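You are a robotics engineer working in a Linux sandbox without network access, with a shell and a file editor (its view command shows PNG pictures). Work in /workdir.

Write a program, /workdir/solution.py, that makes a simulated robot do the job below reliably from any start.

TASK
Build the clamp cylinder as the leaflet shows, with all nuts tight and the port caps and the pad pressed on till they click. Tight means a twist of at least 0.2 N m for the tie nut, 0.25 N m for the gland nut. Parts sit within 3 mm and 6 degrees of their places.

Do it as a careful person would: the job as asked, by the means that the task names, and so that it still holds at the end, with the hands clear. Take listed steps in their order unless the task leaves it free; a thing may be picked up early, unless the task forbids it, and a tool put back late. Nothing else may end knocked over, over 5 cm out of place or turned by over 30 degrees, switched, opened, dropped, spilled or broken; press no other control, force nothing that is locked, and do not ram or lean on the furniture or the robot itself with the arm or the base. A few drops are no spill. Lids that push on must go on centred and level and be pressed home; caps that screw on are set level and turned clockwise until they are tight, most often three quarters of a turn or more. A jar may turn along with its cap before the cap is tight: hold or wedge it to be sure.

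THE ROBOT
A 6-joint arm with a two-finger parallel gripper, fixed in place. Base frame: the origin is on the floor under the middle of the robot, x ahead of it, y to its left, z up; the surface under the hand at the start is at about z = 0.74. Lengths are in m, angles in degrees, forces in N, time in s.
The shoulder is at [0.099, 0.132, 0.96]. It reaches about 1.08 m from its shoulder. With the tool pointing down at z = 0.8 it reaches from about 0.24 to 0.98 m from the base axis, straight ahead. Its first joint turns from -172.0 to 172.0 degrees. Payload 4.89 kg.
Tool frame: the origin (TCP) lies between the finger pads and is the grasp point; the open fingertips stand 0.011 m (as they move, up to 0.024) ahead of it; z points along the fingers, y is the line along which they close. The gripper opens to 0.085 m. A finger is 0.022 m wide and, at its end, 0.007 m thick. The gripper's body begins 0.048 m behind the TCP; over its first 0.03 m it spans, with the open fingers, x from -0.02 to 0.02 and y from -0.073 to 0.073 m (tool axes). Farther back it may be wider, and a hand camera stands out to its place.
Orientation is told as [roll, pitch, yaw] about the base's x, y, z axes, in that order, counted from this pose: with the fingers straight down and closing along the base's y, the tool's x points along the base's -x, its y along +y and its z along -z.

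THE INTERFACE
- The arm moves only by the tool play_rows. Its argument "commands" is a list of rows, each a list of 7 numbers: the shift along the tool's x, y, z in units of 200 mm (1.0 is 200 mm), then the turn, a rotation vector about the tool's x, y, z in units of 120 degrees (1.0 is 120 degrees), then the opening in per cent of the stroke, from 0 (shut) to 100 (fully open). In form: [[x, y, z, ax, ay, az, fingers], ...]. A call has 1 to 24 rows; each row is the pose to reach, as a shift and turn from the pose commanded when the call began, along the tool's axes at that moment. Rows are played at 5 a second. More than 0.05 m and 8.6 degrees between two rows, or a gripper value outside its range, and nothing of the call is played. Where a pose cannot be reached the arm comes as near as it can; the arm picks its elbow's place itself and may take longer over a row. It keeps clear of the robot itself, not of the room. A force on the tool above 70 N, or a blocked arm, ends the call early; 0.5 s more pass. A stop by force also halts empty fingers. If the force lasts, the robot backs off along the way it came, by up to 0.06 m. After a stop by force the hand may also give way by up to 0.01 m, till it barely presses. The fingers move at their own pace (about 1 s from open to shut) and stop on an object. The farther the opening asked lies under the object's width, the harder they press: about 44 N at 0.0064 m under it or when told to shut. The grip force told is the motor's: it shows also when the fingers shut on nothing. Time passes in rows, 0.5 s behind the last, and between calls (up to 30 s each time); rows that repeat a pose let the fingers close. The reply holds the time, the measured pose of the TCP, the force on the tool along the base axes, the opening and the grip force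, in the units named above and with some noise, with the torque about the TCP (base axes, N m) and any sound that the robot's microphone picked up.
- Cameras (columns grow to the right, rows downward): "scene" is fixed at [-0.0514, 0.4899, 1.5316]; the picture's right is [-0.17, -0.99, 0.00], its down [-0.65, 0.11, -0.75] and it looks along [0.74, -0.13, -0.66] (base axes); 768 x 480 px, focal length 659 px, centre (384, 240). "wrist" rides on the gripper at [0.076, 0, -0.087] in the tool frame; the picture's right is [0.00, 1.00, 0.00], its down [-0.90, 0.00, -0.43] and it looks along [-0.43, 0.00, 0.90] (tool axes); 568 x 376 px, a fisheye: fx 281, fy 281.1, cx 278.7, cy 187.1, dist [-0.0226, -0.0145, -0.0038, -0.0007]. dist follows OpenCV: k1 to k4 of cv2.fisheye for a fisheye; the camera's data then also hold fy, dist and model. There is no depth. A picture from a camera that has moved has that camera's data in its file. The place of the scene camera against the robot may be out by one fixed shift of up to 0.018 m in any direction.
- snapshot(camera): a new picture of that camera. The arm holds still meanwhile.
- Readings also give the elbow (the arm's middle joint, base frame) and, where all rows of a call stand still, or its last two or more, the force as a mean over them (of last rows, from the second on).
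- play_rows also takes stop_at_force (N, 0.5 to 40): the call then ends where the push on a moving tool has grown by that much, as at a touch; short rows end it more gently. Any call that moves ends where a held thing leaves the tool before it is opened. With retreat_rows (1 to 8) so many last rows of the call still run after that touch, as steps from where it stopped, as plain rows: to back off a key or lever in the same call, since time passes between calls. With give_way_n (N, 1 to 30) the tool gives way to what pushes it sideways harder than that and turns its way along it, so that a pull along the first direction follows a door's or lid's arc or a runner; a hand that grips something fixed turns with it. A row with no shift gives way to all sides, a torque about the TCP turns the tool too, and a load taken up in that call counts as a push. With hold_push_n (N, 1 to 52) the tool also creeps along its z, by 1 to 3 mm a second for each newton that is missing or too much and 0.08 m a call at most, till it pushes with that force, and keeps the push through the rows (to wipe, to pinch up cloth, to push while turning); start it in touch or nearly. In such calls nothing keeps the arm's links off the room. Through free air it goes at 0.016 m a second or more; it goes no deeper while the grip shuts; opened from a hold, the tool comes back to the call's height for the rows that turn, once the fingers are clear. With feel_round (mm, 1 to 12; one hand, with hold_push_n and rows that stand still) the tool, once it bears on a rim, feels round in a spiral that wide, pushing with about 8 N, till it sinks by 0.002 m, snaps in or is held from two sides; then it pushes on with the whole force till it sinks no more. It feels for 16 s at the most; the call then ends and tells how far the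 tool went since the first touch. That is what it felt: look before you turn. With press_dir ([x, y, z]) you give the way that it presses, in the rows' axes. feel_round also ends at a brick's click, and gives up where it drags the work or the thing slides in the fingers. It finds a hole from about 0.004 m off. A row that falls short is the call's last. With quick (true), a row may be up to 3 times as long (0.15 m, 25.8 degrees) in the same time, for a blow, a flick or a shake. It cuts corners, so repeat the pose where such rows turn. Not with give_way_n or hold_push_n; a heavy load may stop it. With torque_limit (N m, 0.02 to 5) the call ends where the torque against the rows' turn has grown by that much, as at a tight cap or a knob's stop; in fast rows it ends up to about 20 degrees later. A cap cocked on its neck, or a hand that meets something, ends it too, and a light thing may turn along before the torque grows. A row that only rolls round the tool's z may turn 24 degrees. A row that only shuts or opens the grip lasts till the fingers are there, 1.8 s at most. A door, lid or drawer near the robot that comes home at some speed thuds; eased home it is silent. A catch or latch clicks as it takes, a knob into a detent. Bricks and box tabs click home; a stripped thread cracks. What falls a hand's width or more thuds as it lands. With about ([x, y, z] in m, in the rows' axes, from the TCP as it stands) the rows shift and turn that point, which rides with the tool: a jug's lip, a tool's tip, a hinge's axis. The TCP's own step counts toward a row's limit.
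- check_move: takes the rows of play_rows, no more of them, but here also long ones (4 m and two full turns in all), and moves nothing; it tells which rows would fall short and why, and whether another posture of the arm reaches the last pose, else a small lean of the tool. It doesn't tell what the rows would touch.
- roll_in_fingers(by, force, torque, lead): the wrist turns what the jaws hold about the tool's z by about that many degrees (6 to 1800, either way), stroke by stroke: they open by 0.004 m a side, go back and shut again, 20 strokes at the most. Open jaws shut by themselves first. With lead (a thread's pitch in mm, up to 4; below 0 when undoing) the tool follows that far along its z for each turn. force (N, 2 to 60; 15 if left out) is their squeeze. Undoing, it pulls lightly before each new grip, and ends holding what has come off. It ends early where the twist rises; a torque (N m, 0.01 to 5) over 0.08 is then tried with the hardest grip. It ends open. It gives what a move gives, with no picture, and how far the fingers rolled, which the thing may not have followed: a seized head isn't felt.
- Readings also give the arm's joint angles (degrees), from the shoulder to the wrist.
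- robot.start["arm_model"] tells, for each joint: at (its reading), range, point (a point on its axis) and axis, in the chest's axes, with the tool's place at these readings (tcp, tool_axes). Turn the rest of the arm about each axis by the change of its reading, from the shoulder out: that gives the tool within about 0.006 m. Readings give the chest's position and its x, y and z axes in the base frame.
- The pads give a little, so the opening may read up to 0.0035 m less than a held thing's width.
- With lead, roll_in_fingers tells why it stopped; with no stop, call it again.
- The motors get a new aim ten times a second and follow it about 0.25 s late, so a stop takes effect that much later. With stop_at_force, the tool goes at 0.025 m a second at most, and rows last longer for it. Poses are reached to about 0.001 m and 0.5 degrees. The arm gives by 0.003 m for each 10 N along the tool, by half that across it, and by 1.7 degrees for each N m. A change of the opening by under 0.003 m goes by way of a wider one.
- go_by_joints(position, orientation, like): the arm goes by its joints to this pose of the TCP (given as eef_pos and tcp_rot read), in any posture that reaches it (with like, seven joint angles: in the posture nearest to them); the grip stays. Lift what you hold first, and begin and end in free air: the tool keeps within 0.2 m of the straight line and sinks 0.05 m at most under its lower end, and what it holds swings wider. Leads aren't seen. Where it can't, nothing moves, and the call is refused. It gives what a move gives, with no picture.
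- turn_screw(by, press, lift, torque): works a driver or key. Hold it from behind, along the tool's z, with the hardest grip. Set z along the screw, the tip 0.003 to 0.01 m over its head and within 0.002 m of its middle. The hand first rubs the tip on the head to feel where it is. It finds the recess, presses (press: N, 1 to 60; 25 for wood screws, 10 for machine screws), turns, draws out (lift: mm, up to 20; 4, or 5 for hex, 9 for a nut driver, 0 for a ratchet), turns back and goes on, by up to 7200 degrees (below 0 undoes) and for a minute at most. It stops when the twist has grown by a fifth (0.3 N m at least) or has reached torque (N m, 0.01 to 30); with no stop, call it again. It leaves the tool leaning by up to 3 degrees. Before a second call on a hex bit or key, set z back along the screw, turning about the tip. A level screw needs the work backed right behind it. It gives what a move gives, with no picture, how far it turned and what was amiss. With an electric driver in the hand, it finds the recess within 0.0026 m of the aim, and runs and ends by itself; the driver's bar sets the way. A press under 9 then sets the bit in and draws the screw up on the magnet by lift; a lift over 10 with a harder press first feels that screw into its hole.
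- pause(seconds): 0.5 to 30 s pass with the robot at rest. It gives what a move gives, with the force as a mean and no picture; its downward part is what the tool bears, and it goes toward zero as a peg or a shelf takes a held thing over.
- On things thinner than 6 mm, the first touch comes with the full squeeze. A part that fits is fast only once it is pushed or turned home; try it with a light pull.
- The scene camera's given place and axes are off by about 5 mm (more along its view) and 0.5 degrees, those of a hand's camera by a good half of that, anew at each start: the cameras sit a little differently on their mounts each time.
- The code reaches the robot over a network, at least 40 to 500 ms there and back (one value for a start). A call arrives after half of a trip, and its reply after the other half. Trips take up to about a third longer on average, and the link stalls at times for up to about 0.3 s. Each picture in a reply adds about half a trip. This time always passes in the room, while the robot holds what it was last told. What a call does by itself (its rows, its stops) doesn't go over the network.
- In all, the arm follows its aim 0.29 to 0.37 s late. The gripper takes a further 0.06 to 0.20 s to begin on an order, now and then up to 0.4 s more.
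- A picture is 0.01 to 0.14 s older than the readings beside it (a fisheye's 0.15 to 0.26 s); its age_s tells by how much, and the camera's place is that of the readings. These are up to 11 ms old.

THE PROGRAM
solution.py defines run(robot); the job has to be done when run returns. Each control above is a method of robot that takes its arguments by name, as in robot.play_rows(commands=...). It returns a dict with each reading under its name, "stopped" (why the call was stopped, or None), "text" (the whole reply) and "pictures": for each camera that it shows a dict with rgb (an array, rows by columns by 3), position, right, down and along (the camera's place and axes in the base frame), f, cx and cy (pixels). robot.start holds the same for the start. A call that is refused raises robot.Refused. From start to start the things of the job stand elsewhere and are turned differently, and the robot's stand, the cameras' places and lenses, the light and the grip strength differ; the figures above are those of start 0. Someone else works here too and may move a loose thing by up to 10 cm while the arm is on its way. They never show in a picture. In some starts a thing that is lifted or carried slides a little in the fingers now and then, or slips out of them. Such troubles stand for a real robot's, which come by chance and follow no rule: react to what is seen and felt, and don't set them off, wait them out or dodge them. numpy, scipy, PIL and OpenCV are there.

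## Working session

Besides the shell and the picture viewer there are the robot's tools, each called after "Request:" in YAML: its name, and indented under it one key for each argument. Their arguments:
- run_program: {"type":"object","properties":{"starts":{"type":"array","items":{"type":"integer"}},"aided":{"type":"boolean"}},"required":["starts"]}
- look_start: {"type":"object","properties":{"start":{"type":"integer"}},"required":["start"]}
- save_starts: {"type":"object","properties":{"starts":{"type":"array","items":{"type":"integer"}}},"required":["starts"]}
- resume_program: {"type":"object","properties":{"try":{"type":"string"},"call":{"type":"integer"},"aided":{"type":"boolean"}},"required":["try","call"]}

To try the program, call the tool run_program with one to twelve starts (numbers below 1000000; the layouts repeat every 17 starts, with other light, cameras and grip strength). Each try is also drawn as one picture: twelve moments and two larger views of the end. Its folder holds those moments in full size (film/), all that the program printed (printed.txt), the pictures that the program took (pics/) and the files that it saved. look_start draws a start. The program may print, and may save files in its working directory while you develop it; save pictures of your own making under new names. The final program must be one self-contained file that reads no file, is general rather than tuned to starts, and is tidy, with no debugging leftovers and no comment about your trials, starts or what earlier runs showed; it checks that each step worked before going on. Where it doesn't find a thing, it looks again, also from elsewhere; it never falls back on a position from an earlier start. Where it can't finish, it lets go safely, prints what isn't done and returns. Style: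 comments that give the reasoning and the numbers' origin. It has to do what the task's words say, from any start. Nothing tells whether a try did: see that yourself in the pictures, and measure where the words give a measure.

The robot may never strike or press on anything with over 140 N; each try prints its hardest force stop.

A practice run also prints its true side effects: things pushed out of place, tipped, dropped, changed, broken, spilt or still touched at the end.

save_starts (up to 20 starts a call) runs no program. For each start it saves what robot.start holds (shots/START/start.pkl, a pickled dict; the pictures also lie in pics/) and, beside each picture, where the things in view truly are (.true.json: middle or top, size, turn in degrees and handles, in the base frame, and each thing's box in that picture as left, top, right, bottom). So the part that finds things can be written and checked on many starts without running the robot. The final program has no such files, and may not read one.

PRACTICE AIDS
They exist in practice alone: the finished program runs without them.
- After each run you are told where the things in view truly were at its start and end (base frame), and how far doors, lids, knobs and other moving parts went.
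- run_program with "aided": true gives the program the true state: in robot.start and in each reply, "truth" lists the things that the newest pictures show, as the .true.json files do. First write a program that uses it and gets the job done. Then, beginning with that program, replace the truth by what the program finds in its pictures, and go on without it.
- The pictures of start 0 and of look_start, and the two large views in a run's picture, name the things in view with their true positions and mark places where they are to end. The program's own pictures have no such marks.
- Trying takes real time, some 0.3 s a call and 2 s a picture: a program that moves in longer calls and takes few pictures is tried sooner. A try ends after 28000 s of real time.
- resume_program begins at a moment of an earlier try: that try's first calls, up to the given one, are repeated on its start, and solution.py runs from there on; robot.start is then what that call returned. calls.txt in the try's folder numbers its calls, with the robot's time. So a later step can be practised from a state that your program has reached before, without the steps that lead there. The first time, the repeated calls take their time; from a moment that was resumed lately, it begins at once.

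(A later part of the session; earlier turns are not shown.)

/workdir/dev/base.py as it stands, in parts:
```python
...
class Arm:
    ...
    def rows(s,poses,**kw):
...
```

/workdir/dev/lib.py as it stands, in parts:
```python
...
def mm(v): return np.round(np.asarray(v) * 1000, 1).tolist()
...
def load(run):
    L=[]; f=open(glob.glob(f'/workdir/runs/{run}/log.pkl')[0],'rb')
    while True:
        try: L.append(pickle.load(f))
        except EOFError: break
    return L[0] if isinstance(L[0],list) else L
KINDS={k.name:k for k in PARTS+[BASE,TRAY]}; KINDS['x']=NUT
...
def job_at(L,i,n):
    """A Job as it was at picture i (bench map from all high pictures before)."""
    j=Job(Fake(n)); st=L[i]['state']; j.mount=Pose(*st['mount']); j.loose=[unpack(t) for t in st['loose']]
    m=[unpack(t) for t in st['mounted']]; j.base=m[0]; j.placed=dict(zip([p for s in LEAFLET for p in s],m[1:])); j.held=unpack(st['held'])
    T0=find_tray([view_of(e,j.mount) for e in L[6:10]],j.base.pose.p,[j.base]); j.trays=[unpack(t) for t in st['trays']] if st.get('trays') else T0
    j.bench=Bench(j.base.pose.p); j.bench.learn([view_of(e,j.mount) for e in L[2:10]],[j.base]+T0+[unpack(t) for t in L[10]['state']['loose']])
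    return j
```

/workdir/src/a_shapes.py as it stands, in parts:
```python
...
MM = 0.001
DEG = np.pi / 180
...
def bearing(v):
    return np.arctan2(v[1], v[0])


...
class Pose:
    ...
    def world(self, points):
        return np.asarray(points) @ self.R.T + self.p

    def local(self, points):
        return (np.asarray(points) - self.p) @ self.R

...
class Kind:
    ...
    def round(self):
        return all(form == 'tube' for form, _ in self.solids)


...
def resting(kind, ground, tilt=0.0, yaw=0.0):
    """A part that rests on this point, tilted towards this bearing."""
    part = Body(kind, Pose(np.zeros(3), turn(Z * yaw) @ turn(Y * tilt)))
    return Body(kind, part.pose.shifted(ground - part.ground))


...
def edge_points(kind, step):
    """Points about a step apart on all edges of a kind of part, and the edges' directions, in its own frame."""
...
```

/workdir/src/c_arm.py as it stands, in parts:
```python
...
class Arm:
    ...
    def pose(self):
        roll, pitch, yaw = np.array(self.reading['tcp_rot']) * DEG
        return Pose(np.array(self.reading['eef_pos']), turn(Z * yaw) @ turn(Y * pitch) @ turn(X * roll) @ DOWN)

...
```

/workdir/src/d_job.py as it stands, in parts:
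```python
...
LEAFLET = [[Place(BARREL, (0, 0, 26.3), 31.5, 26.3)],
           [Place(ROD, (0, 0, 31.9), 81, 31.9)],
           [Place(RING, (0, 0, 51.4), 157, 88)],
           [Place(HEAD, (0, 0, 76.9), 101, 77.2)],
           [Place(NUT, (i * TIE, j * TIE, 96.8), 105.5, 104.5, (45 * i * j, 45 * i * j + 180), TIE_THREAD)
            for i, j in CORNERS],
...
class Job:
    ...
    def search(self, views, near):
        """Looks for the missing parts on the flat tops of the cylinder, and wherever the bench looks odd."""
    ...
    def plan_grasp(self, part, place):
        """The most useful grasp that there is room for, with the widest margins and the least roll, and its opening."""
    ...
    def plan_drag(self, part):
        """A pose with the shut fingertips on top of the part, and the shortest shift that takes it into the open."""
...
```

Request:
run_program:
  starts: [29,30,31,32,33,34,35,36,37,38,39,40]
  aided: true

```text
start 29: the program ran to its end; ended at 1447 s after 635 calls; force stops 0; side effects: none; picture: runs/020_start29/film.png
truly, at the start (base frame, m): cylinder barrel middle [0.312, 0.364, 0.767], turned -79.0 degrees; piston rod middle [0.123, 0.658, 0.802], turned 58.0 degrees; stop ring middle [0.036, 0.783, 0.748], turned 48.0 degrees; cylinder head middle [0.034, 0.468, 0.757], turned -134.0 degrees; gland bush middle [0.559, 0.788, 0.752], turned 149.0 degrees; wiper middle [0.382, 0.73, 0.745], turned 7.0 degrees; tie nut middle [0.276, 0.443, 0.748], turned 109.0 degrees; tie nut middle [0.526, 0.507, 0.748], turned -22.0 degrees; tie nut middle [0.738, 0.543, 0.748], turned 162.0 degrees; tie nut middle [0.391, 0.449, 0.748], turned 149.0 degrees; port cap middle [0.194, 0.497, 0.747], turned -71.0 degrees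; port cap middle [0.474, 0.348, 0.747], turned -84.0 degrees; gland nut middle [0.694, 0.413, 0.756], turned 41.0 degrees; clamp pad middle [0.746, 0.708, 0.748], turned 31.0 degrees
truly, at the end (base frame, m): cylinder barrel middle [0.33, 0.62, 0.793], turned -34.0 degrees; piston rod middle [0.331, 0.62, 0.835], turned 74.0 degrees; cylinder head middle [0.347, 0.62, 0.834], turned 0.0 degrees; gland bush middle [0.638, 0.687, 0.752], turned 140.0 degrees; wiper middle [0.19, 0.72, 0.745], turned 11.0 degrees; tie nut middle [0.273, 0.446, 0.748], turned 110.0 degrees; tie nut middle [0.526, 0.507, 0.748], turned -22.0 degrees; tie nut middle [0.38, 0.735, 0.748], turned 82.0 degrees; tie nut middle [0.129, 0.395, 0.748], turned 38.0 degrees; port cap middle [0.173, 0.501, 0.747], turned -85.0 degrees; port cap middle [0.558, 0.273, 0.747], turned 58.0 degrees; gland nut middle [0.696, 0.428, 0.756], turned 41.0 degrees; clamp pad middle [0.309, 0.497, 0.748], turned 68.0 degrees; scrap tray middle [0.53, 0.65, 0.754], turned 0.0 degrees; leaflet middle [0.3, 0.884, 0.873], turned 0.0 degrees
== red port cap lift ok 140
== tie nut carry ok 87
== gland nut lift ok 102
== wiper lift ok 112
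== tie nut lift ok 68
== clamp pad side ok 148
== tie nut side ok 74
== gland bush lift ok 186

start 30: the program ran to its end; ended at 1170 s after 538 calls; force stops 0; side effects: none; picture: runs/020_start30/film.png
truly, at the start (base frame, m): cylinder barrel middle [0.177, 0.346, 0.767], turned -135.0 degrees; piston rod middle [0.154, 0.549, 0.802], turned 20.0 degrees; stop ring middle [0.134, 0.629, 0.748], turned -75.0 degrees; cylinder head middle [0.023, 0.492, 0.757], turned 62.0 degrees; gland bush middle [0.675, 0.679, 0.752], turned -114.0 degrees; wiper middle [0.444, 0.683, 0.745], turned 15.0 degrees; tie nut middle [0.093, 0.741, 0.748], turned 141.0 degrees; tie nut middle [0.398, 0.33, 0.748], turned 144.0 degrees; tie nut middle [0.326, 0.438, 0.748], turned -45.0 degrees; tie nut middle [0.385, 0.469, 0.748], turned -11.0 degrees; port cap middle [0.138, 0.461, 0.747], turned 179.0 degrees; port cap middle [0.751, 0.584, 0.747], turned 34.0 degrees; gland nut middle [0.58, 0.495, 0.756], turned -15.0 degrees; clamp pad middle [0.673, 0.351, 0.748], turned 142.0 degrees; scrap tray middle [0.58, 0.6, 0.754], turned 0.0 degrees; leaflet middle [0.417, 0.826, 0.873], turned 1.0 degrees
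truly, at the end (base frame, m): cylinder barrel middle [0.171, 0.387, 0.767], turned -132.0 degrees; piston rod middle [0.155, 0.557, 0.802], turned 27.0 degrees; stop ring middle [0.693, 0.557, 0.748], turned -105.0 degrees; cylinder head middle [0.035, 0.493, 0.757], turned 61.0 degrees; gland bush middle [0.675, 0.679, 0.752], turned -114.0 degrees; wiper middle [0.444, 0.683, 0.745], turned 15.0 degrees; tie nut middle [0.093, 0.741, 0.748], turned 141.0 degrees; tie nut middle [0.385, 0.325, 0.748], turned 110.0 degrees; tie nut middle [0.326, 0.438, 0.748], turned -45.0 degrees; tie nut middle [0.385, 0.469, 0.748], turned -11.0 degrees; port cap middle [0.138, 0.461, 0.747], turned 179.0 degrees; port cap middle [0.751, 0.584, 0.747], turned 34.0 degrees; gland nut middle [0.58, 0.495, 0.756], turned -15.0 degrees; clamp pad middle [0.677, 0.47, 0.748], turned 16.0 degrees; scrap tray middle [0.58, 0.6, 0.754], turned 0.0 degrees; leaflet middle [0.417, 0.826, 0.873], turned 1.0 degrees
== head lift ok 50
== barrel lift ok 68
== tie nut lift ok 140
== head lift ok 53
== piston rod lift ok 66
== piston rod lift ok 66
== barrel lift ok 68
== stop ring leaflet ok 109
== clamp pad tray ok 235
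== stop ring lift ok 72

start 31: the program ran to its end; ended at 1182 s after 542 calls; force stops 0; side effects: none; picture: runs/020_start31/film.png
truly, at the start (base frame, m): cylinder barrel middle [0.256, 0.65, 0.767], turned -135.0 degrees; piston rod middle [0.419, 0.786, 0.802], turned 58.0 degrees; stop ring middle [0.51, 0.773, 0.748], turned -87.0 degrees; cylinder head middle [0.141, 0.506, 0.757], turned -21.0 degrees; gland bush middle [0.606, 0.573, 0.752], turned 13.0 degrees; wiper middle [0.649, 0.489, 0.745], turned 24.0 degrees; tie nut middle [0.346, 0.439, 0.748], turned 85.0 degrees; tie nut middle [0.489, 0.437, 0.748], turned 155.0 degrees; tie nut middle [0.334, 0.542, 0.748], turned -86.0 degrees; tie nut middle [0.388, 0.505, 0.748], turned 80.0 degrees; port cap middle [0.308, 0.799, 0.747], turned -83.0 degrees; port cap middle [0.65, 0.791, 0.747], turned -165.0 degrees; gland nut middle [0.566, 0.417, 0.756], turned 109.0 degrees; clamp pad middle [0.831, 0.489, 0.748], turned -65.0 degrees
truly, at the end (base frame, m): cylinder barrel middle [0.48, 0.67, 0.793], turned -105.0 degrees; piston rod middle [0.48, 0.67, 0.835], turned 88.0 degrees; cylinder head middle [0.498, 0.67, 0.834], turned 0.0 degrees; gland bush middle [0.606, 0.573, 0.752], turned 13.0 degrees; wiper middle [0.648, 0.488, 0.745], turned 20.0 degrees; tie nut middle [0.346, 0.439, 0.748], turned 85.0 degrees; tie nut middle [0.311, 0.746, 0.748], turned -153.0 degrees; tie nut middle [0.334, 0.581, 0.748], turned -79.0 degrees; tie nut middle [0.423, 0.513, 0.748], turned 126.0 degrees; port cap middle [0.65, 0.791, 0.747], turned -165.0 degrees; gland nut middle [0.558, 0.442, 0.756], turned 108.0 degrees; clamp pad middle [0.831, 0.489,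 0.748], turned -65.0 degrees; scrap tray middle [0.68, 0.7, 0.754], turned 0.0 degrees
== blue port cap base FAILED 333
== tie nut carry ok 217
== tie nut carry ok 65
== tie nut lift ok 136
== gland nut lift ok 68
== wiper tray ok 64

start 32: the program ran to its end; ended at 1306 s after 526 calls; force stops 0; side effects: none; picture: runs/020_start32/film.png
truly, at the start (base frame, m): cylinder barrel middle [0.456, 0.182, 0.767], turned -115.0 degrees; piston rod middle [0.592, 0.469, 0.802], turned -7.0 degrees; stop ring middle [0.54, 0.543, 0.748], turned 127.0 degrees; cylinder head middle [0.432, 0.505, 0.757], turned -52.0 degrees; gland bush middle [0.923, 0.013, 0.752], turned 170.0 degrees; wiper middle [0.826, 0.322, 0.745], turned 176.0 degrees; tie nut middle [0.406, 0.355, 0.748], turned -103.0 degrees; tie nut middle [0.611, 0.217, 0.748], turned 77.0 degrees; tie nut middle [0.549, 0.372, 0.748], turned -13.0 degrees; tie nut middle [0.772, 0.395, 0.748], turned 51.0 degrees; port cap middle [0.534, 0.2, 0.747], turned 178.0 degrees; port cap middle [0.841, 0.003, 0.747], turned -98.0 degrees; gland nut middle [0.686, 0.173, 0.756], turned -5.0 degrees; clamp pad middle [0.766, 0.03, 0.748], turned -140.0 degrees; scrap tray middle [0.87, 0.191, 0.754], turned -45.0 degrees
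truly, at the end (base frame, m): cylinder barrel middle [0.707, 0.311, 0.793], turned -71.0 degrees; piston rod middle [0.707, 0.311, 0.835], turned 13.0 degrees; cylinder head middle [0.72, 0.299, 0.834], turned -45.0 degrees; gland bush middle [0.923, 0.013, 0.752], turned 170.0 degrees; wiper middle [0.841, 0.335, 0.745], turned -166.0 degrees; tie nut middle [0.406, 0.355, 0.748], turned -103.0 degrees; tie nut middle [0.647, 0.466, 0.748], turned 21.0 degrees; tie nut middle [0.549, 0.371, 0.748], turned -12.0 degrees; tie nut middle [0.723, 0.455, 0.748], turned 52.0 degrees; port cap middle [0.686, 0.096, 0.747], turned 154.0 degrees; port cap middle [0.659, 0.534, 0.747], turned -41.0 degrees; gland nut middle [0.663, 0.16, 0.756], turned -39.0 degrees; clamp pad middle [0.46, 0.416, 0.748], turned 52.0 degrees; leaflet middle [0.872, 0.519, 0.873], turned -45.0 degrees
== gland nut leaflet ok 191
== red port cap leaflet ok 124
== clamp pad carry ok 156
== blue port cap carry ok 69
== wiper lift ok 75
== tie nut lift ok 98
== tie nut side ok 128

start 33: the program ran to its end; ended at 1171 s after 534 calls; force stops 0; side effects: none; picture: runs/020_start33/film.png
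truly, at the start (base frame, m): cylinder barrel middle [0.529, -0.05, 0.767], turned -161.0 degrees; piston rod middle [0.626, 0.001, 0.802], turned -167.0 degrees; stop ring middle [0.366, 0.027, 0.748], turned 36.0 degrees; cylinder head middle [0.623, 0.166, 0.757], turned -114.0 degrees; gland bush middle [0.436, -0.32, 0.752], turned -126.0 degrees; wiper middle [0.509, -0.177, 0.745], turned -37.0 degrees; tie nut middle [0.837, 0.071, 0.748], turned 19.0 degrees; tie nut middle [0.713, -0.018, 0.748], turned 108.0 degrees; tie nut middle [0.618, -0.32, 0.748], turned 54.0 degrees; tie nut middle [0.441, -0.25, 0.748], turned 4.0 degrees; port cap middle [0.781, -0.096, 0.747], turned -126.0 degrees; port cap middle [0.517, -0.35, 0.747], turned -154.0 degrees; gland nut middle [0.756, -0.544, 0.756], turned 40.0 degrees; clamp pad middle [0.528, -0.447, 0.748], turned -31.0 degrees; scrap tray middle [0.7, -0.38, 0.754], turned -90.0 degrees
truly, at the end (base frame, m): cylinder barrel middle [0.532, -0.313, 0.767], turned -7.0 degrees; piston rod middle [0.647, -0.026, 0.802], turned -158.0 degrees; stop ring middle [0.762, 0.034, 0.748], turned 44.0 degrees; cylinder head middle [0.624, 0.15, 0.757], turned -85.0 degrees; gland bush middle [0.436, -0.32, 0.752], turned -126.0 degrees; wiper middle [0.509, -0.177, 0.745], turned -37.0 degrees; tie nut middle [0.837, 0.071, 0.748], turned 19.0 degrees; tie nut middle [0.713, -0.018, 0.748], turned 108.0 degrees; tie nut middle [0.637, -0.112, 0.758], turned 19.0 degrees; tie nut middle [0.441, -0.25, 0.748], turned 4.0 degrees; port cap middle [0.781, -0.096, 0.747], turned -126.0 degrees; port cap middle [0.481, -0.369, 0.747], turned -128.0 degrees; gland nut middle [0.756, -0.544, 0.756], turned 40.0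 degrees; clamp pad middle [0.528, -0.447, 0.748], turned -31.0 degrees; scrap tray middle [0.7, -0.38, 0.754], turned -90.0 degrees
== piston rod lift ok 57
== tie nut base FAILED 343
== barrel carry ok 65
== stop ring side ok 103
== piston rod lift ok 132
== head lift ok 50
== barrel carry ok 76

start 34: the program ran to its end; ended at 1176 s after 482 calls; force stops 0; side effects: none; picture: runs/020_start34/film.png
truly, at the start (base frame, m): cylinder barrel middle [0.538, 0.715, 0.767], turned -56.0 degrees; piston rod middle [0.618, 0.312, 0.802], turned 96.0 degrees; stop ring middle [0.48, 0.367, 0.748], turned 134.0 degrees; cylinder head middle [0.678, 0.541, 0.757], turned -50.0 degrees; gland bush middle [0.758, 0.02, 0.752], turned -40.0 degrees; wiper middle [0.699, 0.222, 0.745], turned 161.0 degrees; tie nut middle [0.526, 0.487, 0.748], turned -128.0 degrees; tie nut middle [0.63, 0.458, 0.748], turned -46.0 degrees; tie nut middle [0.945, 0.073, 0.748], turned 120.0 degrees; tie nut middle [0.52, 0.408, 0.748], turned 148.0 degrees; port cap middle [0.48, 0.537, 0.747], turned 31.0 degrees; port cap middle [0.814, 0.447, 0.747], turned 78.0 degrees; gland nut middle [0.945, -0.022, 0.756], turned 70.0 degrees; clamp pad middle [0.887, 0.365, 0.748], turned -18.0 degrees
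truly, at the end (base frame, m): cylinder barrel middle [0.743, 0.347, 0.793], turned -102.0 degrees; piston rod middle [0.743, 0.347, 0.835], turned 126.0 degrees; cylinder head middle [0.754, 0.334, 0.834], turned -45.0 degrees; gland bush middle [0.72, 0.0, 0.752], turned -143.0 degrees; wiper middle [0.7, 0.224, 0.745], turned 142.0 degrees; tie nut middle [0.526, 0.487, 0.748], turned -128.0 degrees; tie nut middle [0.63, 0.458, 0.748], turned -46.0 degrees; tie nut middle [0.945, 0.073, 0.748], turned 120.0 degrees; tie nut middle [0.52, 0.408, 0.748], turned 148.0 degrees; port cap middle [0.615, 0.526, 0.747], turned -3.0 degrees; port cap middle [0.814, 0.447, 0.747], turned 78.0 degrees; gland nut middle [0.686, 0.529, 0.756], turned 157.0 degrees; clamp pad middle [0.887, 0.365, 0.748], turned -18.0 degrees; leaflet middle [0.908, 0.555, 0.873], turned -45.0 degrees
== wiper tray ok 95
== gland nut leaflet ok 243
== gland bush lift ok 218
== blue port cap base ok 272

start 35: the program ran to its end; ended at 1175 s after 526 calls; force stops 0; side effects: none; picture: runs/020_start35/film.png
truly, at the start (base frame, m): cylinder barrel middle [0.851, -0.284, 0.767], turned -126.0 degrees; piston rod middle [0.507, -0.327, 0.802], turned 164.0 degrees; stop ring middle [0.686, -0.497, 0.748], turned -68.0 degrees; cylinder head middle [0.661, -0.178, 0.757], turned -136.0 degrees; gland bush middle [0.429, -0.749, 0.752], turned -116.0 degrees; wiper middle [0.587, -0.572, 0.745], turned 163.0 degrees; tie nut middle [0.795, -0.335, 0.748], turned -31.0 degrees; tie nut middle [0.614, -0.277, 0.748], turned -28.0 degrees; tie nut middle [0.563, -0.629, 0.748], turned -46.0 degrees; tie nut middle [0.386, -0.826, 0.748], turned -4.0 degrees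; port cap middle [0.743, -0.306, 0.747], turned -26.0 degrees; port cap middle [0.434, -0.38, 0.747], turned 115.0 degrees; gland nut middle [0.334, -0.359, 0.756], turned -113.0 degrees; clamp pad middle [0.362, -0.477, 0.748], turned 137.0 degrees
truly, at the end (base frame, m): piston rod middle [0.558, -0.46, 0.835], turned 164.0 degrees; cylinder head middle [0.547, -0.471, 0.834], turned -135.0 degrees; gland bush middle [0.429, -0.749, 0.752], turned -116.0 degrees; wiper middle [0.453, -0.395, 0.745], turned 143.0 degrees; tie nut middle [0.5, -0.702, 0.748], turned -137.0 degrees; tie nut middle [0.535, -0.327, 0.748], turned -13.0 degrees; tie nut middle [0.367, -0.554, 0.748], turned -47.0 degrees; tie nut middle [0.386, -0.826, 0.748], turned -4.0 degrees; port cap middle [0.712, -0.295, 0.747], turned -61.0 degrees; port cap middle [0.396, -0.426, 0.747], turned 90.0 degrees; gland nut middle [0.335, -0.36, 0.756], turned -110.0 degrees; clamp pad middle [0.366, -0.478, 0.748], turned 136.0 degrees; leaflet middle [0.766, -0.625, 0.873], turned -135.0 degrees; scrap tray middle [0.438, -0.622, 0.754], turned -135.0 degrees
== blue port cap lift ok 145
== red port cap carry ok 79
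== tie nut tray ok 99
== clamp pad lift ok 68
== gland nut lift ok 74
== wiper carry ok 96
== tie nut tray ok 72
== tie nut side ok 78

start 36: the program ran to its end; ended at 1212 s after 563 calls; force stops 0; side effects: none; picture: runs/020_start36/film.png
truly, at the start (base frame, m): cylinder barrel middle [0.189, 0.563, 0.767], turned -66.0 degrees; piston rod middle [0.111, 0.829, 0.802], turned 172.0 degrees; stop ring middle [-0.03, 0.907, 0.748], turned 74.0 degrees; cylinder head middle [-0.026, 0.684, 0.757], turned 133.0 degrees; gland bush middle [0.481, 0.511, 0.752], turned -165.0 degrees; wiper middle [0.101, 0.764, 0.745], turned -137.0 degrees; tie nut middle [0.218, 0.824, 0.748], turned -48.0 degrees; tie nut middle [0.524, 0.637, 0.748], turned -155.0 degrees; tie nut middle [0.245, 0.486, 0.748], turned 83.0 degrees; tie nut middle [0.41, 0.412, 0.748], turned 174.0 degrees; port cap middle [0.165, 0.855, 0.747], turned -172.0 degrees; port cap middle [0.368, 0.536, 0.747], turned -41.0 degrees; gland nut middle [0.325, 0.617, 0.756], turned 1.0 degrees; clamp pad middle [0.467, 0.664, 0.748], turned 147.0 degrees
truly, at the end (base frame, m): cylinder barrel middle [0.169, 0.59, 0.767], turned -67.0 degrees; piston rod middle [0.134, 0.837, 0.802], turned -168.0 degrees; stop ring middle [0.411, 0.617, 0.748], turned 120.0 degrees; cylinder head middle [-0.028, 0.68, 0.757], turned 136.0 degrees; gland bush middle [0.481, 0.511, 0.752], turned -165.0 degrees; wiper middle [0.101, 0.764, 0.745], turned -137.0 degrees; tie nut middle [0.217, 0.822, 0.748], turned -46.0 degrees; tie nut middle [0.524, 0.637, 0.748], turned -155.0 degrees; tie nut middle [0.243, 0.487, 0.748], turned 98.0 degrees; tie nut middle [0.41, 0.412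, 0.748], turned 174.0 degrees; port cap middle [0.136, 0.874, 0.747], turned 106.0 degrees; port cap middle [0.368, 0.536, 0.747], turned -41.0 degrees; gland nut middle [0.261, 0.612, 0.756], turned -4.0 degrees; clamp pad middle [0.594, 0.732, 0.748], turned 130.0 degrees
== tie nut lift ok 61
== piston rod lift FAILED 334
== stop ring carry ok 84
== head lift ok 65
== clamp pad tray ok 88
== stop ring lift ok 88
== barrel lift ok 98
== barrel lift ok 89
== head lift ok 47

start 37: the program ran to its end; ended at 1454 s after 707 calls; force stops 0; side effects: none; picture: runs/020_start37/film.png
truly, at the start (base frame, m): cylinder barrel middle [0.252, 0.429, 0.767], turned 0.0 degrees; piston rod middle [0.317, 0.33, 0.802], turned 151.0 degrees; stop ring middle [0.117, 0.595, 0.748], turned -28.0 degrees; cylinder head middle [0.019, 0.452, 0.757], turned -179.0 degrees; gland bush middle [0.459, 0.292, 0.752], turned -139.0 degrees; wiper middle [0.393, 0.665, 0.745], turned 109.0 degrees; tie nut middle [0.434, 0.372, 0.748], turned -56.0 degrees; tie nut middle [0.324, 0.469, 0.748], turned -72.0 degrees; tie nut middle [0.45, 0.693, 0.748], turned -100.0 degrees; tie nut middle [0.323, 0.664, 0.748], turned -15.0 degrees; port cap middle [0.133, 0.66, 0.747], turned 3.0 degrees; port cap middle [0.421, 0.423, 0.747], turned -30.0 degrees; gland nut middle [0.644, 0.557, 0.756], turned 67.0 degrees; clamp pad middle [0.7, 0.358, 0.748], turned -171.0 degrees
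truly, at the end (base frame, m): cylinder barrel middle [0.33, 0.57, 0.793], turned 45.0 degrees; piston rod middle [0.33, 0.57, 0.835], turned -148.0 degrees; cylinder head middle [0.347, 0.57, 0.834], turned 0.0 degrees; gland bush middle [0.171, 0.527, 0.752], turned 170.0 degrees; wiper middle [0.389, 0.599, 0.765], turned -12.0 degrees; tie nut middle [0.434, 0.372, 0.748], turned -56.0 degrees; tie nut middle [0.509, 0.498, 0.748], turned -75.0 degrees; tie nut middle [0.473, 0.742, 0.748], turned 170.0 degrees; tie nut middle [0.215, 0.676, 0.748], turned -160.0 degrees; port cap middle [0.131, 0.651, 0.747], turned 11.0 degrees; port cap middle [0.421, 0.423, 0.747], turned -30.0 degrees; gland nut middle [0.084, 0.457, 0.756], turned -69.0 degrees; clamp pad middle [0.173, 0.61, 0.748], turned -41.0 degrees; scrap tray middle [0.53, 0.6, 0.754], turned 0.0 degrees; leaflet middle [0.196, 0.831, 0.873], turned 0.0 degrees
== blue port cap lift ok 60
== gland nut base ok 66
== tie nut lift ok 65
== clamp pad leaflet ok 160
== tie nut tray ok 107
== tie nut lift ok 117
== gland bush base ok 107
== wiper base FAILED 332

start 38: the program ran to its end; ended at 1269 s after 585 calls; force stops 0; side effects: none; picture: runs/020_start38/film.png
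truly, at the start (base frame, m): cylinder barrel middle [0.487, 0.569, 0.767], turned 117.0 degrees; piston rod middle [0.219, 0.512, 0.802], turned -174.0 degrees; stop ring middle [0.115, 0.64, 0.748], turned 84.0 degrees; cylinder head middle [0.248, 0.69, 0.757], turned -107.0 degrees; gland bush middle [0.499, 0.402, 0.752], turned -89.0 degrees; wiper middle [0.732, 0.586, 0.745], turned 170.0 degrees; tie nut middle [0.366, 0.771, 0.748], turned 158.0 degrees; tie nut middle [0.444, 0.784, 0.748], turned -118.0 degrees; tie nut middle [0.663, 0.786, 0.748], turned 77.0 degrees; tie nut middle [0.635, 0.589, 0.748], turned 17.0 degrees; port cap middle [0.151, 0.701, 0.747], turned 59.0 degrees; port cap middle [0.545, 0.49, 0.747], turned -170.0 degrees; gland nut middle [0.779, 0.684, 0.756], turned 133.0 degrees; clamp pad middle [0.583, 0.591, 0.748], turned -31.0 degrees
truly, at the end (base frame, m): cylinder barrel middle [0.431, 0.67, 0.793], turned 148.0 degrees; piston rod middle [0.431, 0.67, 0.835], turned -144.0 degrees; cylinder head middle [0.447, 0.671, 0.834], turned 0.0 degrees; gland bush middle [0.299, 0.776, 0.752], turned -57.0 degrees; wiper middle [0.5, 0.701, 0.755], turned 177.0 degrees; tie nut middle [0.368, 0.784, 0.748], turned 142.0 degrees; tie nut middle [0.457, 0.785, 0.748], turned -117.0 degrees; tie nut middle [0.663, 0.786, 0.748], turned 77.0 degrees; tie nut middle [0.446, 0.552, 0.748], turned -42.0 degrees; port cap middle [0.151, 0.701, 0.747], turned 59.0 degrees; port cap middle [0.255, 0.703, 0.747], turned 145.0 degrees; gland nut middle [0.723, 0.602, 0.756], turned 127.0 degrees; clamp pad middle [0.583, 0.591, 0.748], turned -31.0 degrees; scrap tray middle [0.63, 0.7, 0.754], turned 0.0 degrees; leaflet middle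 [0.41, 0.934, 0.873], turned 0.0 degrees
== gland bush leaflet ok 100
== red port cap leaflet ok 159
== tie nut lift ok 66
== wiper base FAILED 332
== tie nut lift ok 65
== gland nut lift ok 65
== tie nut side ok 113

start 39: the program ran to its end; ended at 1135 s after 496 calls; force stops 0; side effects: none; picture: runs/020_start39/film.png
truly, at the start (base frame, m): cylinder barrel middle [0.366, 0.435, 0.767], turned -31.0 degrees; piston rod middle [0.199, 0.696, 0.802], turned 120.0 degrees; stop ring middle [0.039, 0.763, 0.748], turned 36.0 degrees; cylinder head middle [0.216, 0.491, 0.757], turned -94.0 degrees; gland bush middle [0.723, 0.782, 0.752], turned -29.0 degrees; wiper middle [0.448, 0.792, 0.745], turned -100.0 degrees; tie nut middle [0.386, 0.531, 0.748], turned -89.0 degrees; tie nut middle [0.496, 0.639, 0.748], turned -108.0 degrees; tie nut middle [0.317, 0.517, 0.748], turned -123.0 degrees; tie nut middle [0.662, 0.525, 0.748], turned -161.0 degrees; port cap middle [0.282, 0.783, 0.747], turned 41.0 degrees; port cap middle [0.464, 0.521, 0.747], turned 145.0 degrees; gland nut middle [0.555, 0.57, 0.756], turned 42.0 degrees; clamp pad middle [0.684, 0.607, 0.748], turned -72.0 degrees
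truly, at the end (base frame, m): cylinder barrel middle [0.362, 0.437, 0.767], turned -35.0 degrees; piston rod middle [0.13, 0.638, 0.802], turned 120.0 degrees; stop ring middle [0.588, 0.502, 0.748], turned -1.0 degrees; cylinder head middle [0.232, 0.533, 0.757], turned -73.0 degrees; gland bush middle [0.723, 0.782, 0.752], turned -29.0 degrees; wiper middle [0.448, 0.792, 0.745], turned -100.0 degrees; tie nut middle [0.37, 0.557, 0.748], turned -90.0 degrees; tie nut middle [0.496, 0.639, 0.748], turned -108.0 degrees; tie nut middle [0.317, 0.517, 0.748], turned -123.0 degrees; tie nut middle [0.662, 0.525, 0.748], turned -161.0 degrees; port cap middle [0.282, 0.783, 0.747], turned 41.0 degrees; port cap middle [0.464, 0.521, 0.747], turned 145.0 degrees; gland nut middle [0.555, 0.57, 0.756], turned 42.0 degrees; clamp pad middle [0.683, 0.613, 0.748], turned -82.0 degrees; scrap tray middle [0.58, 0.7, 0.754], turned 0.0 degrees
== barrel lift ok 72
== head lift ok 57
== clamp pad leaflet ok 71
== piston rod lift ok 67
== tie nut lift ok 77
== piston rod lift ok 120
== head lift ok 52
== barrel lift ok 72
== stop ring leaflet ok 117
== stop ring tray ok 115

start 40: the program ran to its end; ended at 1238 s after 558 calls; force stops 0; side effects: none; picture: runs/020_start40/film.png
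truly, at the start (base frame, m): cylinder barrel middle [0.09, 0.734, 0.767], turned -16.0 degrees; piston rod middle [0.236, 0.83, 0.802], turned -109.0 degrees; stop ring middle [-0.057, 0.844, 0.748], turned -149.0 degrees; cylinder head middle [0.02, 0.513, 0.757], turned -120.0 degrees; gland bush middle [0.536, 0.581, 0.752], turned 74.0 degrees; wiper middle [0.316, 0.456, 0.745], turned -41.0 degrees; tie nut middle [0.195, 0.502, 0.748], turned -107.0 degrees; tie nut middle [0.245, 0.558, 0.748], turned -104.0 degrees; tie nut middle [0.634, 0.514, 0.748], turned -54.0 degrees; tie nut middle [0.174, 0.605, 0.748], turned -130.0 degrees; port cap middle [0.014, 0.754, 0.747], turned -163.0 degrees; port cap middle [0.252, 0.601, 0.747], turned -8.0 degrees; gland nut middle [0.377, 0.541, 0.756], turned 5.0 degrees; clamp pad middle [0.307, 0.815, 0.748], turned -118.0 degrees
truly, at the end (base frame, m): cylinder barrel middle [0.28, 0.72, 0.793], turned -47.0 degrees; piston rod middle [0.28, 0.72, 0.835], turned -95.0 degrees; cylinder head middle [0.296, 0.72, 0.834], turned 0.0 degrees; gland bush middle [0.119, 0.745, 0.752], turned 58.0 degrees; wiper middle [0.315, 0.463, 0.745], turned -37.0 degrees; tie nut middle [0.593, 0.736, 0.748], turned -87.0 degrees; tie nut middle [0.473, 0.654, 0.748], turned -112.0 degrees; tie nut middle [0.634, 0.515, 0.748], turned -49.0 degrees; tie nut middle [0.424, 0.614, 0.748], turned -172.0 degrees; port cap middle [0.015, 0.716, 0.747], turned -155.0 degrees; port cap middle [0.251, 0.601, 0.747], turned -9.0 degrees; gland nut middle [0.087, 0.603, 0.756], turned 41.0 degrees; clamp pad middle [0.163, 0.825, 0.748], turned 64.0 degrees
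== gland bush base ok 115
== tie nut tray ok 74
== tie nut carry ok 71
== tie nut tray ok 77
== tie nut lift ok 73
== blue port cap lift ok 69
== red port cap leaflet ok 67
== wiper lift ok 66
== clamp pad side ok 122
== gland nut carry ok 72
```

```bash
cd /workdir && cat > dev/fail.py <<'E'
import sys,re
for run in sys.argv[1:]:
    L=open(f'/workdir/runs/{run}/trace.txt').read().splitlines(); cur=[]; snap=0
    for l in L:
        m=re.match(r'\d+ snap (\d+)',l)
        if m: snap=int(m[1])
        if '=== TEST' in l: cur=[]
        if l.startswith('   #'): cur.append(f'{snap}'+re.sub(r"tray \[.*|np\.\w+",'',l[4:])[:130])
        if '=== RESULT' in l and 'FAILED' in l: print(run); print('\n'.join(cur[:22]+cur[-1:]))
E
python3 dev/fail.py 020_start31 020_start33 020_start36
```

```text
020_start31
25 === TEST blue port cap base
25 grasp blue port cap 0 [270, 0, 0] 0
26 confirm blue port cap [0.2, -0.4, 0.0] 0.6 0.95 1.0
27 confirm blue port cap [-0.3, 0.4, 0.0] 0.51 0.89 1.0
27 drop at [80.2, -35.8, 39.9]
27 TROUBLE DROPPED base
31 LANDED {(63.7, -26.4, 18.9): 89}
31 survey 9 [] missing ['blue port cap'] 
34 examined [64.7, -29.4] blue port cap tilt 90 at [64.2, -26.5, 19.9] score 0.37 close 0.22 colour 0.95
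34 examine True truth [63.7, -26.4, 18.9] 89
34 TROUBLE there is no room for the fingers
38 LANDED {(63.7, -26.4, 18.9): 89}
38 survey 9 [] missing ['blue port cap'] 
41 examined [64.2, -26.5] blue port cap tilt 90 at [64.3, -26.9, 19.9] score 0.35 close 0.20 colour 0.90
41 examine True truth [63.7, -26.4, 18.9] 89
41 TROUBLE there is no room for the fingers
45 LANDED {(63.7, -26.4, 18.9): 89}
45 survey 9 [('blue port cap', 0.35)] missing [] 
48 examined [59.0, -30.7] blue port cap tilt 90 at [64.5, -26.7, 19.9] score 0.37 close 0.20 colour 0.95
48 examine True truth [63.7, -26.4, 18.9] 89
48 TROUBLE there is no room for the fingers
52 LANDED {(63.7, -26.4, 18.9): 89}
80 === RESULT blue port cap base FAILED 333
020_start33
21 === TEST tie nut base
21 grasp tie nut 0 [120, 0, 0] 0
22 confirm tie nut [0.5, 0.1, 0.0] 0.59 0.96 1.0
23 confirm tie nut [0.1, -0.1, 0.0] 0.55 0.96 1.0
23 drop at [68.4, 33.1, 38.7]
23 TROUBLE DROPPED base
27 LANDED {(69.1, 32.6, 17.9): 0}
27 survey 13 [] missing ['tie nut'] 
30 examined [68.3, 33.8] tie nut tilt 0 at [68.1, 33.1, 18.4] score 0.59 close 0.43 colour 0.99
30 examine True truth [69.1, 32.6, 17.9] 0
30 TROUBLE there is no room for the fingers
31 find_at tie nut [38.2, 37.8, 108.3] 0.08 0.96
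35 LANDED {(69.1, 32.6, 17.9): 0}
35 survey 13 [] missing ['tie nut'] 
38 examined [67.9, 33.6] tie nut tilt 0 at [68.0, 32.9, 18.4] score 0.57 close 0.40 colour 0.99
38 examine True truth [69.1, 32.6, 17.9] 0
38 TROUBLE there is no room for the fingers
42 LANDED {(69.1, 32.6, 17.9): 0}
42 survey 13 [('tie nut', 0.37)] missing [] 
45 examined [65.1, 28.0] tie nut tilt 0 at [68.1, 33.1, 18.4] score 0.60 close 0.45 colour 0.99
45 examine True truth [69.1, 32.6, 17.9] 0
45 TROUBLE there is no room for the fingers
73 === RESULT tie nut base FAILED 343
020_start36
21 === TEST piston rod lift
21 grasp piston rod 0 [255, 0, 0] 0
22 confirm piston rod [-0.3, 0.3, 0.0] 0.6 0.95 1.0
23 confirm piston rod [-0.2, -0.5, 0.0] 0.59 0.95 1.0
23 TROUBLE DROPPED lift
27 LANDED {(62.3, -125.5, 19.6): 97}
27 survey 12 [] missing ['piston rod', 'blue port cap'] 
30 examined [4.9, -117.5] piston rod tilt 100 at [43.7, -117.6, 19.2] score 0.15 close 0.00 colour 0.46
30 examine False truth [62.3, -125.5, 19.6] 97
33 examined [107.4, -132.6] piston rod tilt 100 at [75.6, -126.7, 19.2] score 0.34 close 0.25 colour 0.92
33 examine True truth [62.3, -125.5, 19.6] 97
36 examined [167.3, -170.2] blue port cap tilt 90 at [174.2, -178.8, 9.2] score 0.20 close 0.00 colour 0.00
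36 examine False truth [62.3, -125.5, 19.6] 97
39 examined [457.1, -338.0] blue port cap tilt 90 at [479.1, -319.0, 9.2] score 0.23 close 0.00 colour 0.00
39 examine False truth [62.3, -125.5, 19.6] 97
39 drag piston rod lean 0 [-16.0, -16.0, -0.0]
42 examined [91.6, -110.7] piston rod tilt 100 at [76.0, -126.6, 19.2] score 0.34 close 0.24 colour 0.91
42 examine True truth [62.3, -125.5, 19.6] 97
42 grasp piston rod 100 [161, -27, 0] 0.006
43 confirm piston rod [-0.6, 0.3, 0.0] 0.35 0.28 1.0
43 TROUBLE it is no longer where it was seen
47 LANDED {(62.3, -125.5, 19.6): 97}
69 === RESULT piston rod lift FAILED 334
```

```bash
cd /workdir && python3 dev/fail.py 020_start37 020_start38; cat dev/show.py
```

```text
020_start37
147 === TEST wiper base
147 grasp wiper 0 [105, 0, 0] 0
148 confirm wiper [0.3, -0.7, 0.0] 0.62 0.97 1.0
149 confirm wiper [0.4, -0.3, 0.0] 0.55 0.97 1.0
149 drop at [-88.5, -46.8, 70.9]
149 TROUBLE DROPPED base
153 LANDED {(-59.5, -29.2, 25.5): 124}
153 survey 9 [('wiper', 0.45)] missing [] 
156 examined [-54.1, -32.8] wiper tilt 90 at [-58.2, -29.8, 25.0] score 0.30 close 0.10 colour 0.96
156 examine False truth [-59.5, -29.2, 25.5] 124
159 examined [-57.1, -31.2] wiper tilt 90 at [-58.6, -29.5, 25.0] score 0.31 close 0.14 colour 0.94
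159 examine False truth [-59.5, -29.2, 25.5] 124
159 TROUBLE it is not to be seen on the bench
163 LANDED {(-59.5, -29.2, 25.5): 124}
163 survey 9 [('wiper', 0.36)] missing [] 
166 examined [-53.3, -30.6] wiper tilt 90 at [-57.7, -29.9, 25.0] score 0.29 close 0.11 colour 0.95
166 examine False truth [-59.5, -29.2, 25.5] 124
166 TROUBLE it is not to be seen on the bench
170 LANDED {(-59.5, -29.2, 25.5): 124}
170 survey 9 [] missing ['wiper'] 
173 examined [-57.5, -30.4] wiper tilt 0 at [-53.9, -30.5, 16.2] score 0.32 close 0.09 colour 0.91
173 examine False truth [-59.5, -29.2, 25.5] 124
208 === RESULT wiper base FAILED 332
020_start38
74 === TEST wiper base
74 grasp wiper 0 [210, 0, 0] 0
75 confirm wiper [0.2, -0.5, 0.0] 0.63 0.97 1.0
76 confirm wiper [0.3, -0.0, 0.0] 0.56 0.97 1.0
76 drop at [-69.6, -30.5, 115.1]
76 TROUBLE DROPPED base
80 LANDED {(-69.7, -30.2, 15.2): 0}
80 survey 9 [('wiper', 0.51)] missing [] 
83 examined [-64.9, -33.0] wiper tilt 0 at [-69.6, -30.7, 16.2] score 0.56 close 0.40 colour 0.99
83 examine True truth [-69.7, -30.2, 15.2] 0
83 TROUBLE there is no room for the fingers
87 LANDED {(-69.7, -30.2, 15.2): 0}
87 survey 9 [('wiper', 0.44)] missing [] 
90 examined [-69.3, -32.8] wiper tilt 0 at [-69.6, -30.6, 16.2] score 0.57 close 0.43 colour 0.99
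90 examine True truth [-69.7, -30.2, 15.2] 0
90 TROUBLE there is no room for the fingers
94 LANDED {(-69.7, -30.2, 15.2): 0}
94 survey 9 [('wiper', 0.51)] missing [] 
97 examined [-66.8, -33.8] wiper tilt 0 at [-69.4, -30.5, 16.2] score 0.56 close 0.41 colour 0.99
97 examine True truth [-69.7, -30.2, 15.2] 0
97 TROUBLE there is no room for the fingers
101 LANDED {(-69.7, -30.2, 15.2): 0}
129 === RESULT wiper base FAILED 332
exec(open('/workdir/dev/lib.py').read())
# usage: show.py run:pic ... ; draws the known bodies' edges
ims=[]
for a in sys.argv[1:]:
    run,i=a.split(':'); e=load(run)[int(i)]; v=view_of(e); im=v.rgb.copy(); st=e['state']
    im[~v.usable]=(im[~v.usable]*0.75).astype(np.uint8)
    B=[unpack(t) for t in st['loose']+st['mounted']+st['trays']]
    for b in B:
        for p in v.edges(b,B,5)[1]: cv2.circle(im,tuple(np.rint(p).astype(int)),0,(0,255,0),-1)
    cv2.putText(im,a,(5,15),0,.5,(255,255,0),1); ims.append(im)
while len(ims)%2: ims.append(0*ims[0])
cv2.imwrite('/workdir/v/show.png',np.vstack([np.hstack(ims[i:i+2]) for i in range(0,len(ims),2)])[...,::-1])
```

```bash
cd /workdir && python3 - <<'E'
import glob,re
n=0
for f in sorted(glob.glob('runs/0*/trace.txt')):
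    L=open(f).read().splitlines(); kind=''
    for i,l in enumerate(L):
        if l.startswith('   # grasp'): kind=re.sub(r' \d.*','',l[11:]); g=i
        if 'TROUBLE it slipped' in l:
            calls=[x for x in L[max(0,i-8):i] if re.match(r'\d+ t',x)][-2:]
            ps=[re.search(r'(foot|tcp) (\[.*?\])',x) for x in calls]
            row=re.search(r'stopped in row (\d+)',calls[-1]); rows=re.search(r'play (\d+)',calls[-1])
            land=next((re.search(r'tilt (\d+) at (\[.*?\])',x).groups() for x in L[i:i+120] if 'examined' in x and kind in x and 'tilt' in x and ' at ' in x),None)
            print(f[5:-10],kind,[p and p[2] for p in ps],row and row[1],'/',rows and rows[1],land)
E
```

```text
014_start8  ['[214.9, 31.4, 49.9]', '[217.9, 29.2, 131.9]'] 4 / 4 None
014_start8  ['[-0.3, 236.1, 171.7]', '[-27.3, 55.2, 168.9]'] 9 / 14 None
015_start15  ['[85.5, 267.7, 48.8]', '[88.6, 268.5, 126.9]'] 4 / 4 None
015_start15  ['[18.7, -107.7, 29.7]', '[12.8, -104.9, 62.6]'] None / 3 None
015_start4  ['[-230.0, -111.0, 29.1]', '[-233.8, -118.0, 50.2]'] None / 3 None
015_start4  ['[129.7, -97.8, 29.1]', '[130.0, -96.3, 119.6]'] None / 4 None
015_start4  ['[103.5, -113.3, 28.8]', '[102.7, -113.6, 121.6]'] None / 4 None
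015_start6  ['[336.3, -125.6, 26.2]', '[335.2, -125.4, 172.5]'] 5 / 5 None
015_start6  ['[36.0, 161.2, 28.5]', '[36.3, 162.3, 171.8]'] 5 / 5 None
015_start6  ['[-352.9, 206.6, 122.8]', '[-245.0, 148.6, 121.8]'] 9 / 21 None
017_start13 gland bush ['[-294.6, -110.8, 19.4]', '[-264.7, -125.7, 19.6]'] None / 2 ('0', '[-261.2, -118.6, 12.0]')
017_start3 piston rod ['[13.9, 240.9, 109.1]', '[15.0, 238.9, 127.4]'] None / 4 ('0', '[11.9, 240.0, 50.0]')
017_start8 tie nut ['[-228.4, 60.4, 28.4]', '[-223.8, 60.2, 170.8]'] None / 5 ('0', '[-236.6, -55.7, 7.7]')
018_start11 gland bush ['[5.3, -147.3, 40.3]', '[4.9, -148.8, 20.2]'] None / 2 ('74', '[-19.9, -150.8, 14.5]')
018_start4 tie nut ['[64.1, -100.6, 28.9]', '[62.4, -103.6, 172.1]'] 5 / 5 ('0', '[63.4, -101.9, 7.7]')
018_start5 head ['[160.8, 3.3, 45.6]', '[162.7, 3.6, 166.8]'] 5 / 5 None
018_start5 tie nut ['[-42.3, 22.7, 126.7]', '[-27.4, 113.2, 19.5]'] 9 / 9 ('0', '[-28.6, 117.4, 7.7]')
019_start21 gland nut ['[-303.7, 58.1, 34.0]', '[-282.4, 79.0, 173.1]'] 5 / 5 ('0', '[-310.5, 79.5, 15.9]')
019_start23 stop ring ['[337.2, -124.0, 172.6]', '[120.2, -41.5, 173.0]'] 7 / 9 ('0', '[279.4, -93.7, 8.0]')
019_start23 gland bush ['[-255.9, 139.2, 41.5]', '[-257.5, 140.7, 173.8]'] 5 / 5 ('180', '[-299.5, 193.5, 12.0]')
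019_start26 tie nut ['[-173.9, 193.8, 28.8]', '[-173.4, 192.5, 171.2]'] 5 / 5 ('0', '[-163.8, 195.5, 7.7]')
019_start26 tie nut ['[-163.4, 195.3, 28.5]', '[-163.3, 197.2, 172.6]'] 5 / 5 ('90', '[-96.3, 127.9, 12.6]')
019_start27 blue port cap ['[294.3, -42.0, 27.6]', '[287.6, -35.0, 82.2]'] None / 3 ('0', '[256.4, 21.4, 7.1]')
019_start27 gland bush ['[-198.2, 83.4, 40.8]', '[-197.7, 85.0, 174.5]'] 5 / 5 ('0', '[-203.5, 82.8, 12.0]')
020_start32 gland nut ['[-83.1, 112.0, 33.6]', '[-83.0, 111.7, 176.6]'] 5 / 5 ('90', '[-18.6, 107.7, 22.4]')
020_start34 wiper ['[-58.2, 118.3, 26.8]', '[-56.8, 119.4, 69.1]'] None / 3 ('0', '[-57.4, 118.3, 5.4]')
020_start34 gland nut ['[98.1, -133.4, 27.4]', '[95.3, -140.7, 124.4]'] 4 / 4 ('180', '[92.3, -136.1, 15.9]')
020_start34 gland bush ['[-252.4, 262.7, 26.1]', '[-241.2, 268.2, 53.7]'] None / 2 ('180', '[-237.4, 256.8, 12.0]')
020_start35 head ['[288.3, 129.2, 44.7]', '[291.7, 128.1, 167.9]'] 5 / 5 None
```

```bash
cd /workdir && cat > dev/nook.py <<'E'
exec(open(sys.argv[1] if False else '/workdir/dev/lib.py').read()) if 0 else None
import sys
exec(open(sys.argv[1]).read())
def note(*a): pass
from multiprocessing import Pool
def one(a):
    run,i,kind,tilt,x,y,yaw=a; kind=KINDS[kind]
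    j=JOBS[run]; j.loose=[b for b in j.loose0 if np.linalg.norm(j.base.pose.local(b.middle)[:2])>0.12]
    part=resting(kind,j.base.pose.world([x*MM,y*MM,0.0107]),tilt*DEG,yaw*DEG+bearing(j.base.pose.R[:,0]))
    S=j.base.pose.local(np.vstack([part.pose.world(edge_points(kind,2*MM)[0])]))
    if abs(S[:,0]).min()<0.0507 or ((S[:,0]>0)&(S[:,0]<0.0848)&(abs(S[:,1])<0.0072)).any() or (np.hypot(abs(S[:,0])-0.0853,abs(S[:,1])-0.0451)<0.0062)[S[:,2]<0.0143].any(): return None
    j.loose.append(part); place=next(p for s in LEAFLET for p in s if p.kind is kind); t0=time.time()
    g,o=j.plan_grasp(part,place)
    if g: return a,'grasp',None,time.time()-t0
    try: p,s=j.plan_drag(part); return a,'drag',(mm(s@j.base.pose.R)[:2],round(np.arccos(-p.R[2,2])/DEG)),time.time()-t0
    except Trouble: return a,'NONE',None,time.time()-t0
JOBS={}; cases=[]; rng=np.random.default_rng(1)
for run,i in (('020_start31',31),('020_start33',27),('020_start38',80),('020_start35',40)):
    L=load(run); j=JOBS[run]=job_at(L,i,int(run.split('start')[1])%17); j.loose0=j.loose
    for _ in range(45):
        kind,tilt=[('tie nut',0),('tie nut',90),('tie nut',180),('blue port cap',0),('blue port cap',90),('wiper',0),('wiper',90),('gland bush',74),('clamp pad',90),('stop ring',0)][rng.integers(10)]
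        cases.append((run,i,kind,tilt,int(rng.choice([-1,1])*rng.uniform(60,92)),int(rng.uniform(-52,52)),int(rng.uniform(0,360))))
with Pool(os.cpu_count() if (os:=__import__('os')) else 1) as P: R=[r for r in P.map(one,cases,1) if r]
print(Counter(r[1] for r in R),'max time',round(max(r[3] for r in R)))
for r in R:
    if r[1] in sys.argv[2:]: print(*r[0][::1],r[1],r[2],round(r[3]))
E
sed -i 1d dev/nook.py; nproc; time OMP_NUM_THREADS=1 OPENBLAS_NUM_THREADS=1 python3 dev/nook.py dev/lib.py NONE | cut -c5-
```

```text
2
ter({'grasp': 34, 'NONE': 31, 'drag': 8}) max time 12
start31 31 wiper 90 60 26 193 NONE None 3
start31 31 clamp pad 90 -85 -20 163 NONE None 4
start31 31 gland bush 74 -91 1 41 NONE None 6
start31 31 blue port cap 90 -76 -4 22 NONE None 5
start31 31 blue port cap 90 69 -29 230 NONE None 3
start31 31 tie nut 0 67 27 76 NONE None 6
start31 31 tie nut 90 -70 19 64 NONE None 4
start31 31 wiper 90 -80 -12 261 NONE None 4
start31 31 tie nut 90 -73 17 164 NONE None 4
start31 31 blue port cap 90 -70 -19 207 NONE None 4
start31 31 wiper 90 -72 -27 302 NONE None 4
start33 27 blue port cap 0 64 31 299 NONE None 8
start38 80 tie nut 180 -80 -12 243 NONE None 8
start38 80 stop ring 0 -71 4 153 NONE None 4
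start38 80 blue port cap 90 -75 -11 221 NONE None 4
start38 80 tie nut 180 -76 -24 140 NONE None 5
start38 80 wiper 90 65 -23 151 NONE None 3
start38 80 blue port cap 90 -77 7 47 NONE None 3
start38 80 wiper 90 67 -34 329 NONE None 2
start38 80 blue port cap 90 -84 -19 130 NONE None 5
start38 80 wiper 90 -77 -14 317 NONE None 7
start38 80 blue port cap 0 -70 -25 268 NONE None 11
start38 80 tie nut 180 -81 -17 218 NONE None 12
start35 40 blue port cap 90 -66 -33 25 NONE None 8
start35 40 wiper 0 -66 -6 313 NONE None 9
start35 40 blue port cap 90 -61 28 342 NONE None 5
start35 40 tie nut 90 65 -31 102 NONE None 4
start35 40 tie nut 0 71 -21 259 NONE None 8
start35 40 blue port cap 0 -75 -14 195 NONE None 9
start35 40 blue port cap 90 69 -28 277 NONE None 5
start35 40 wiper 0 -68 -16 357 NONE None 7
real	3m0.416s
user	5m10.148s
sys	0m1.677s
```

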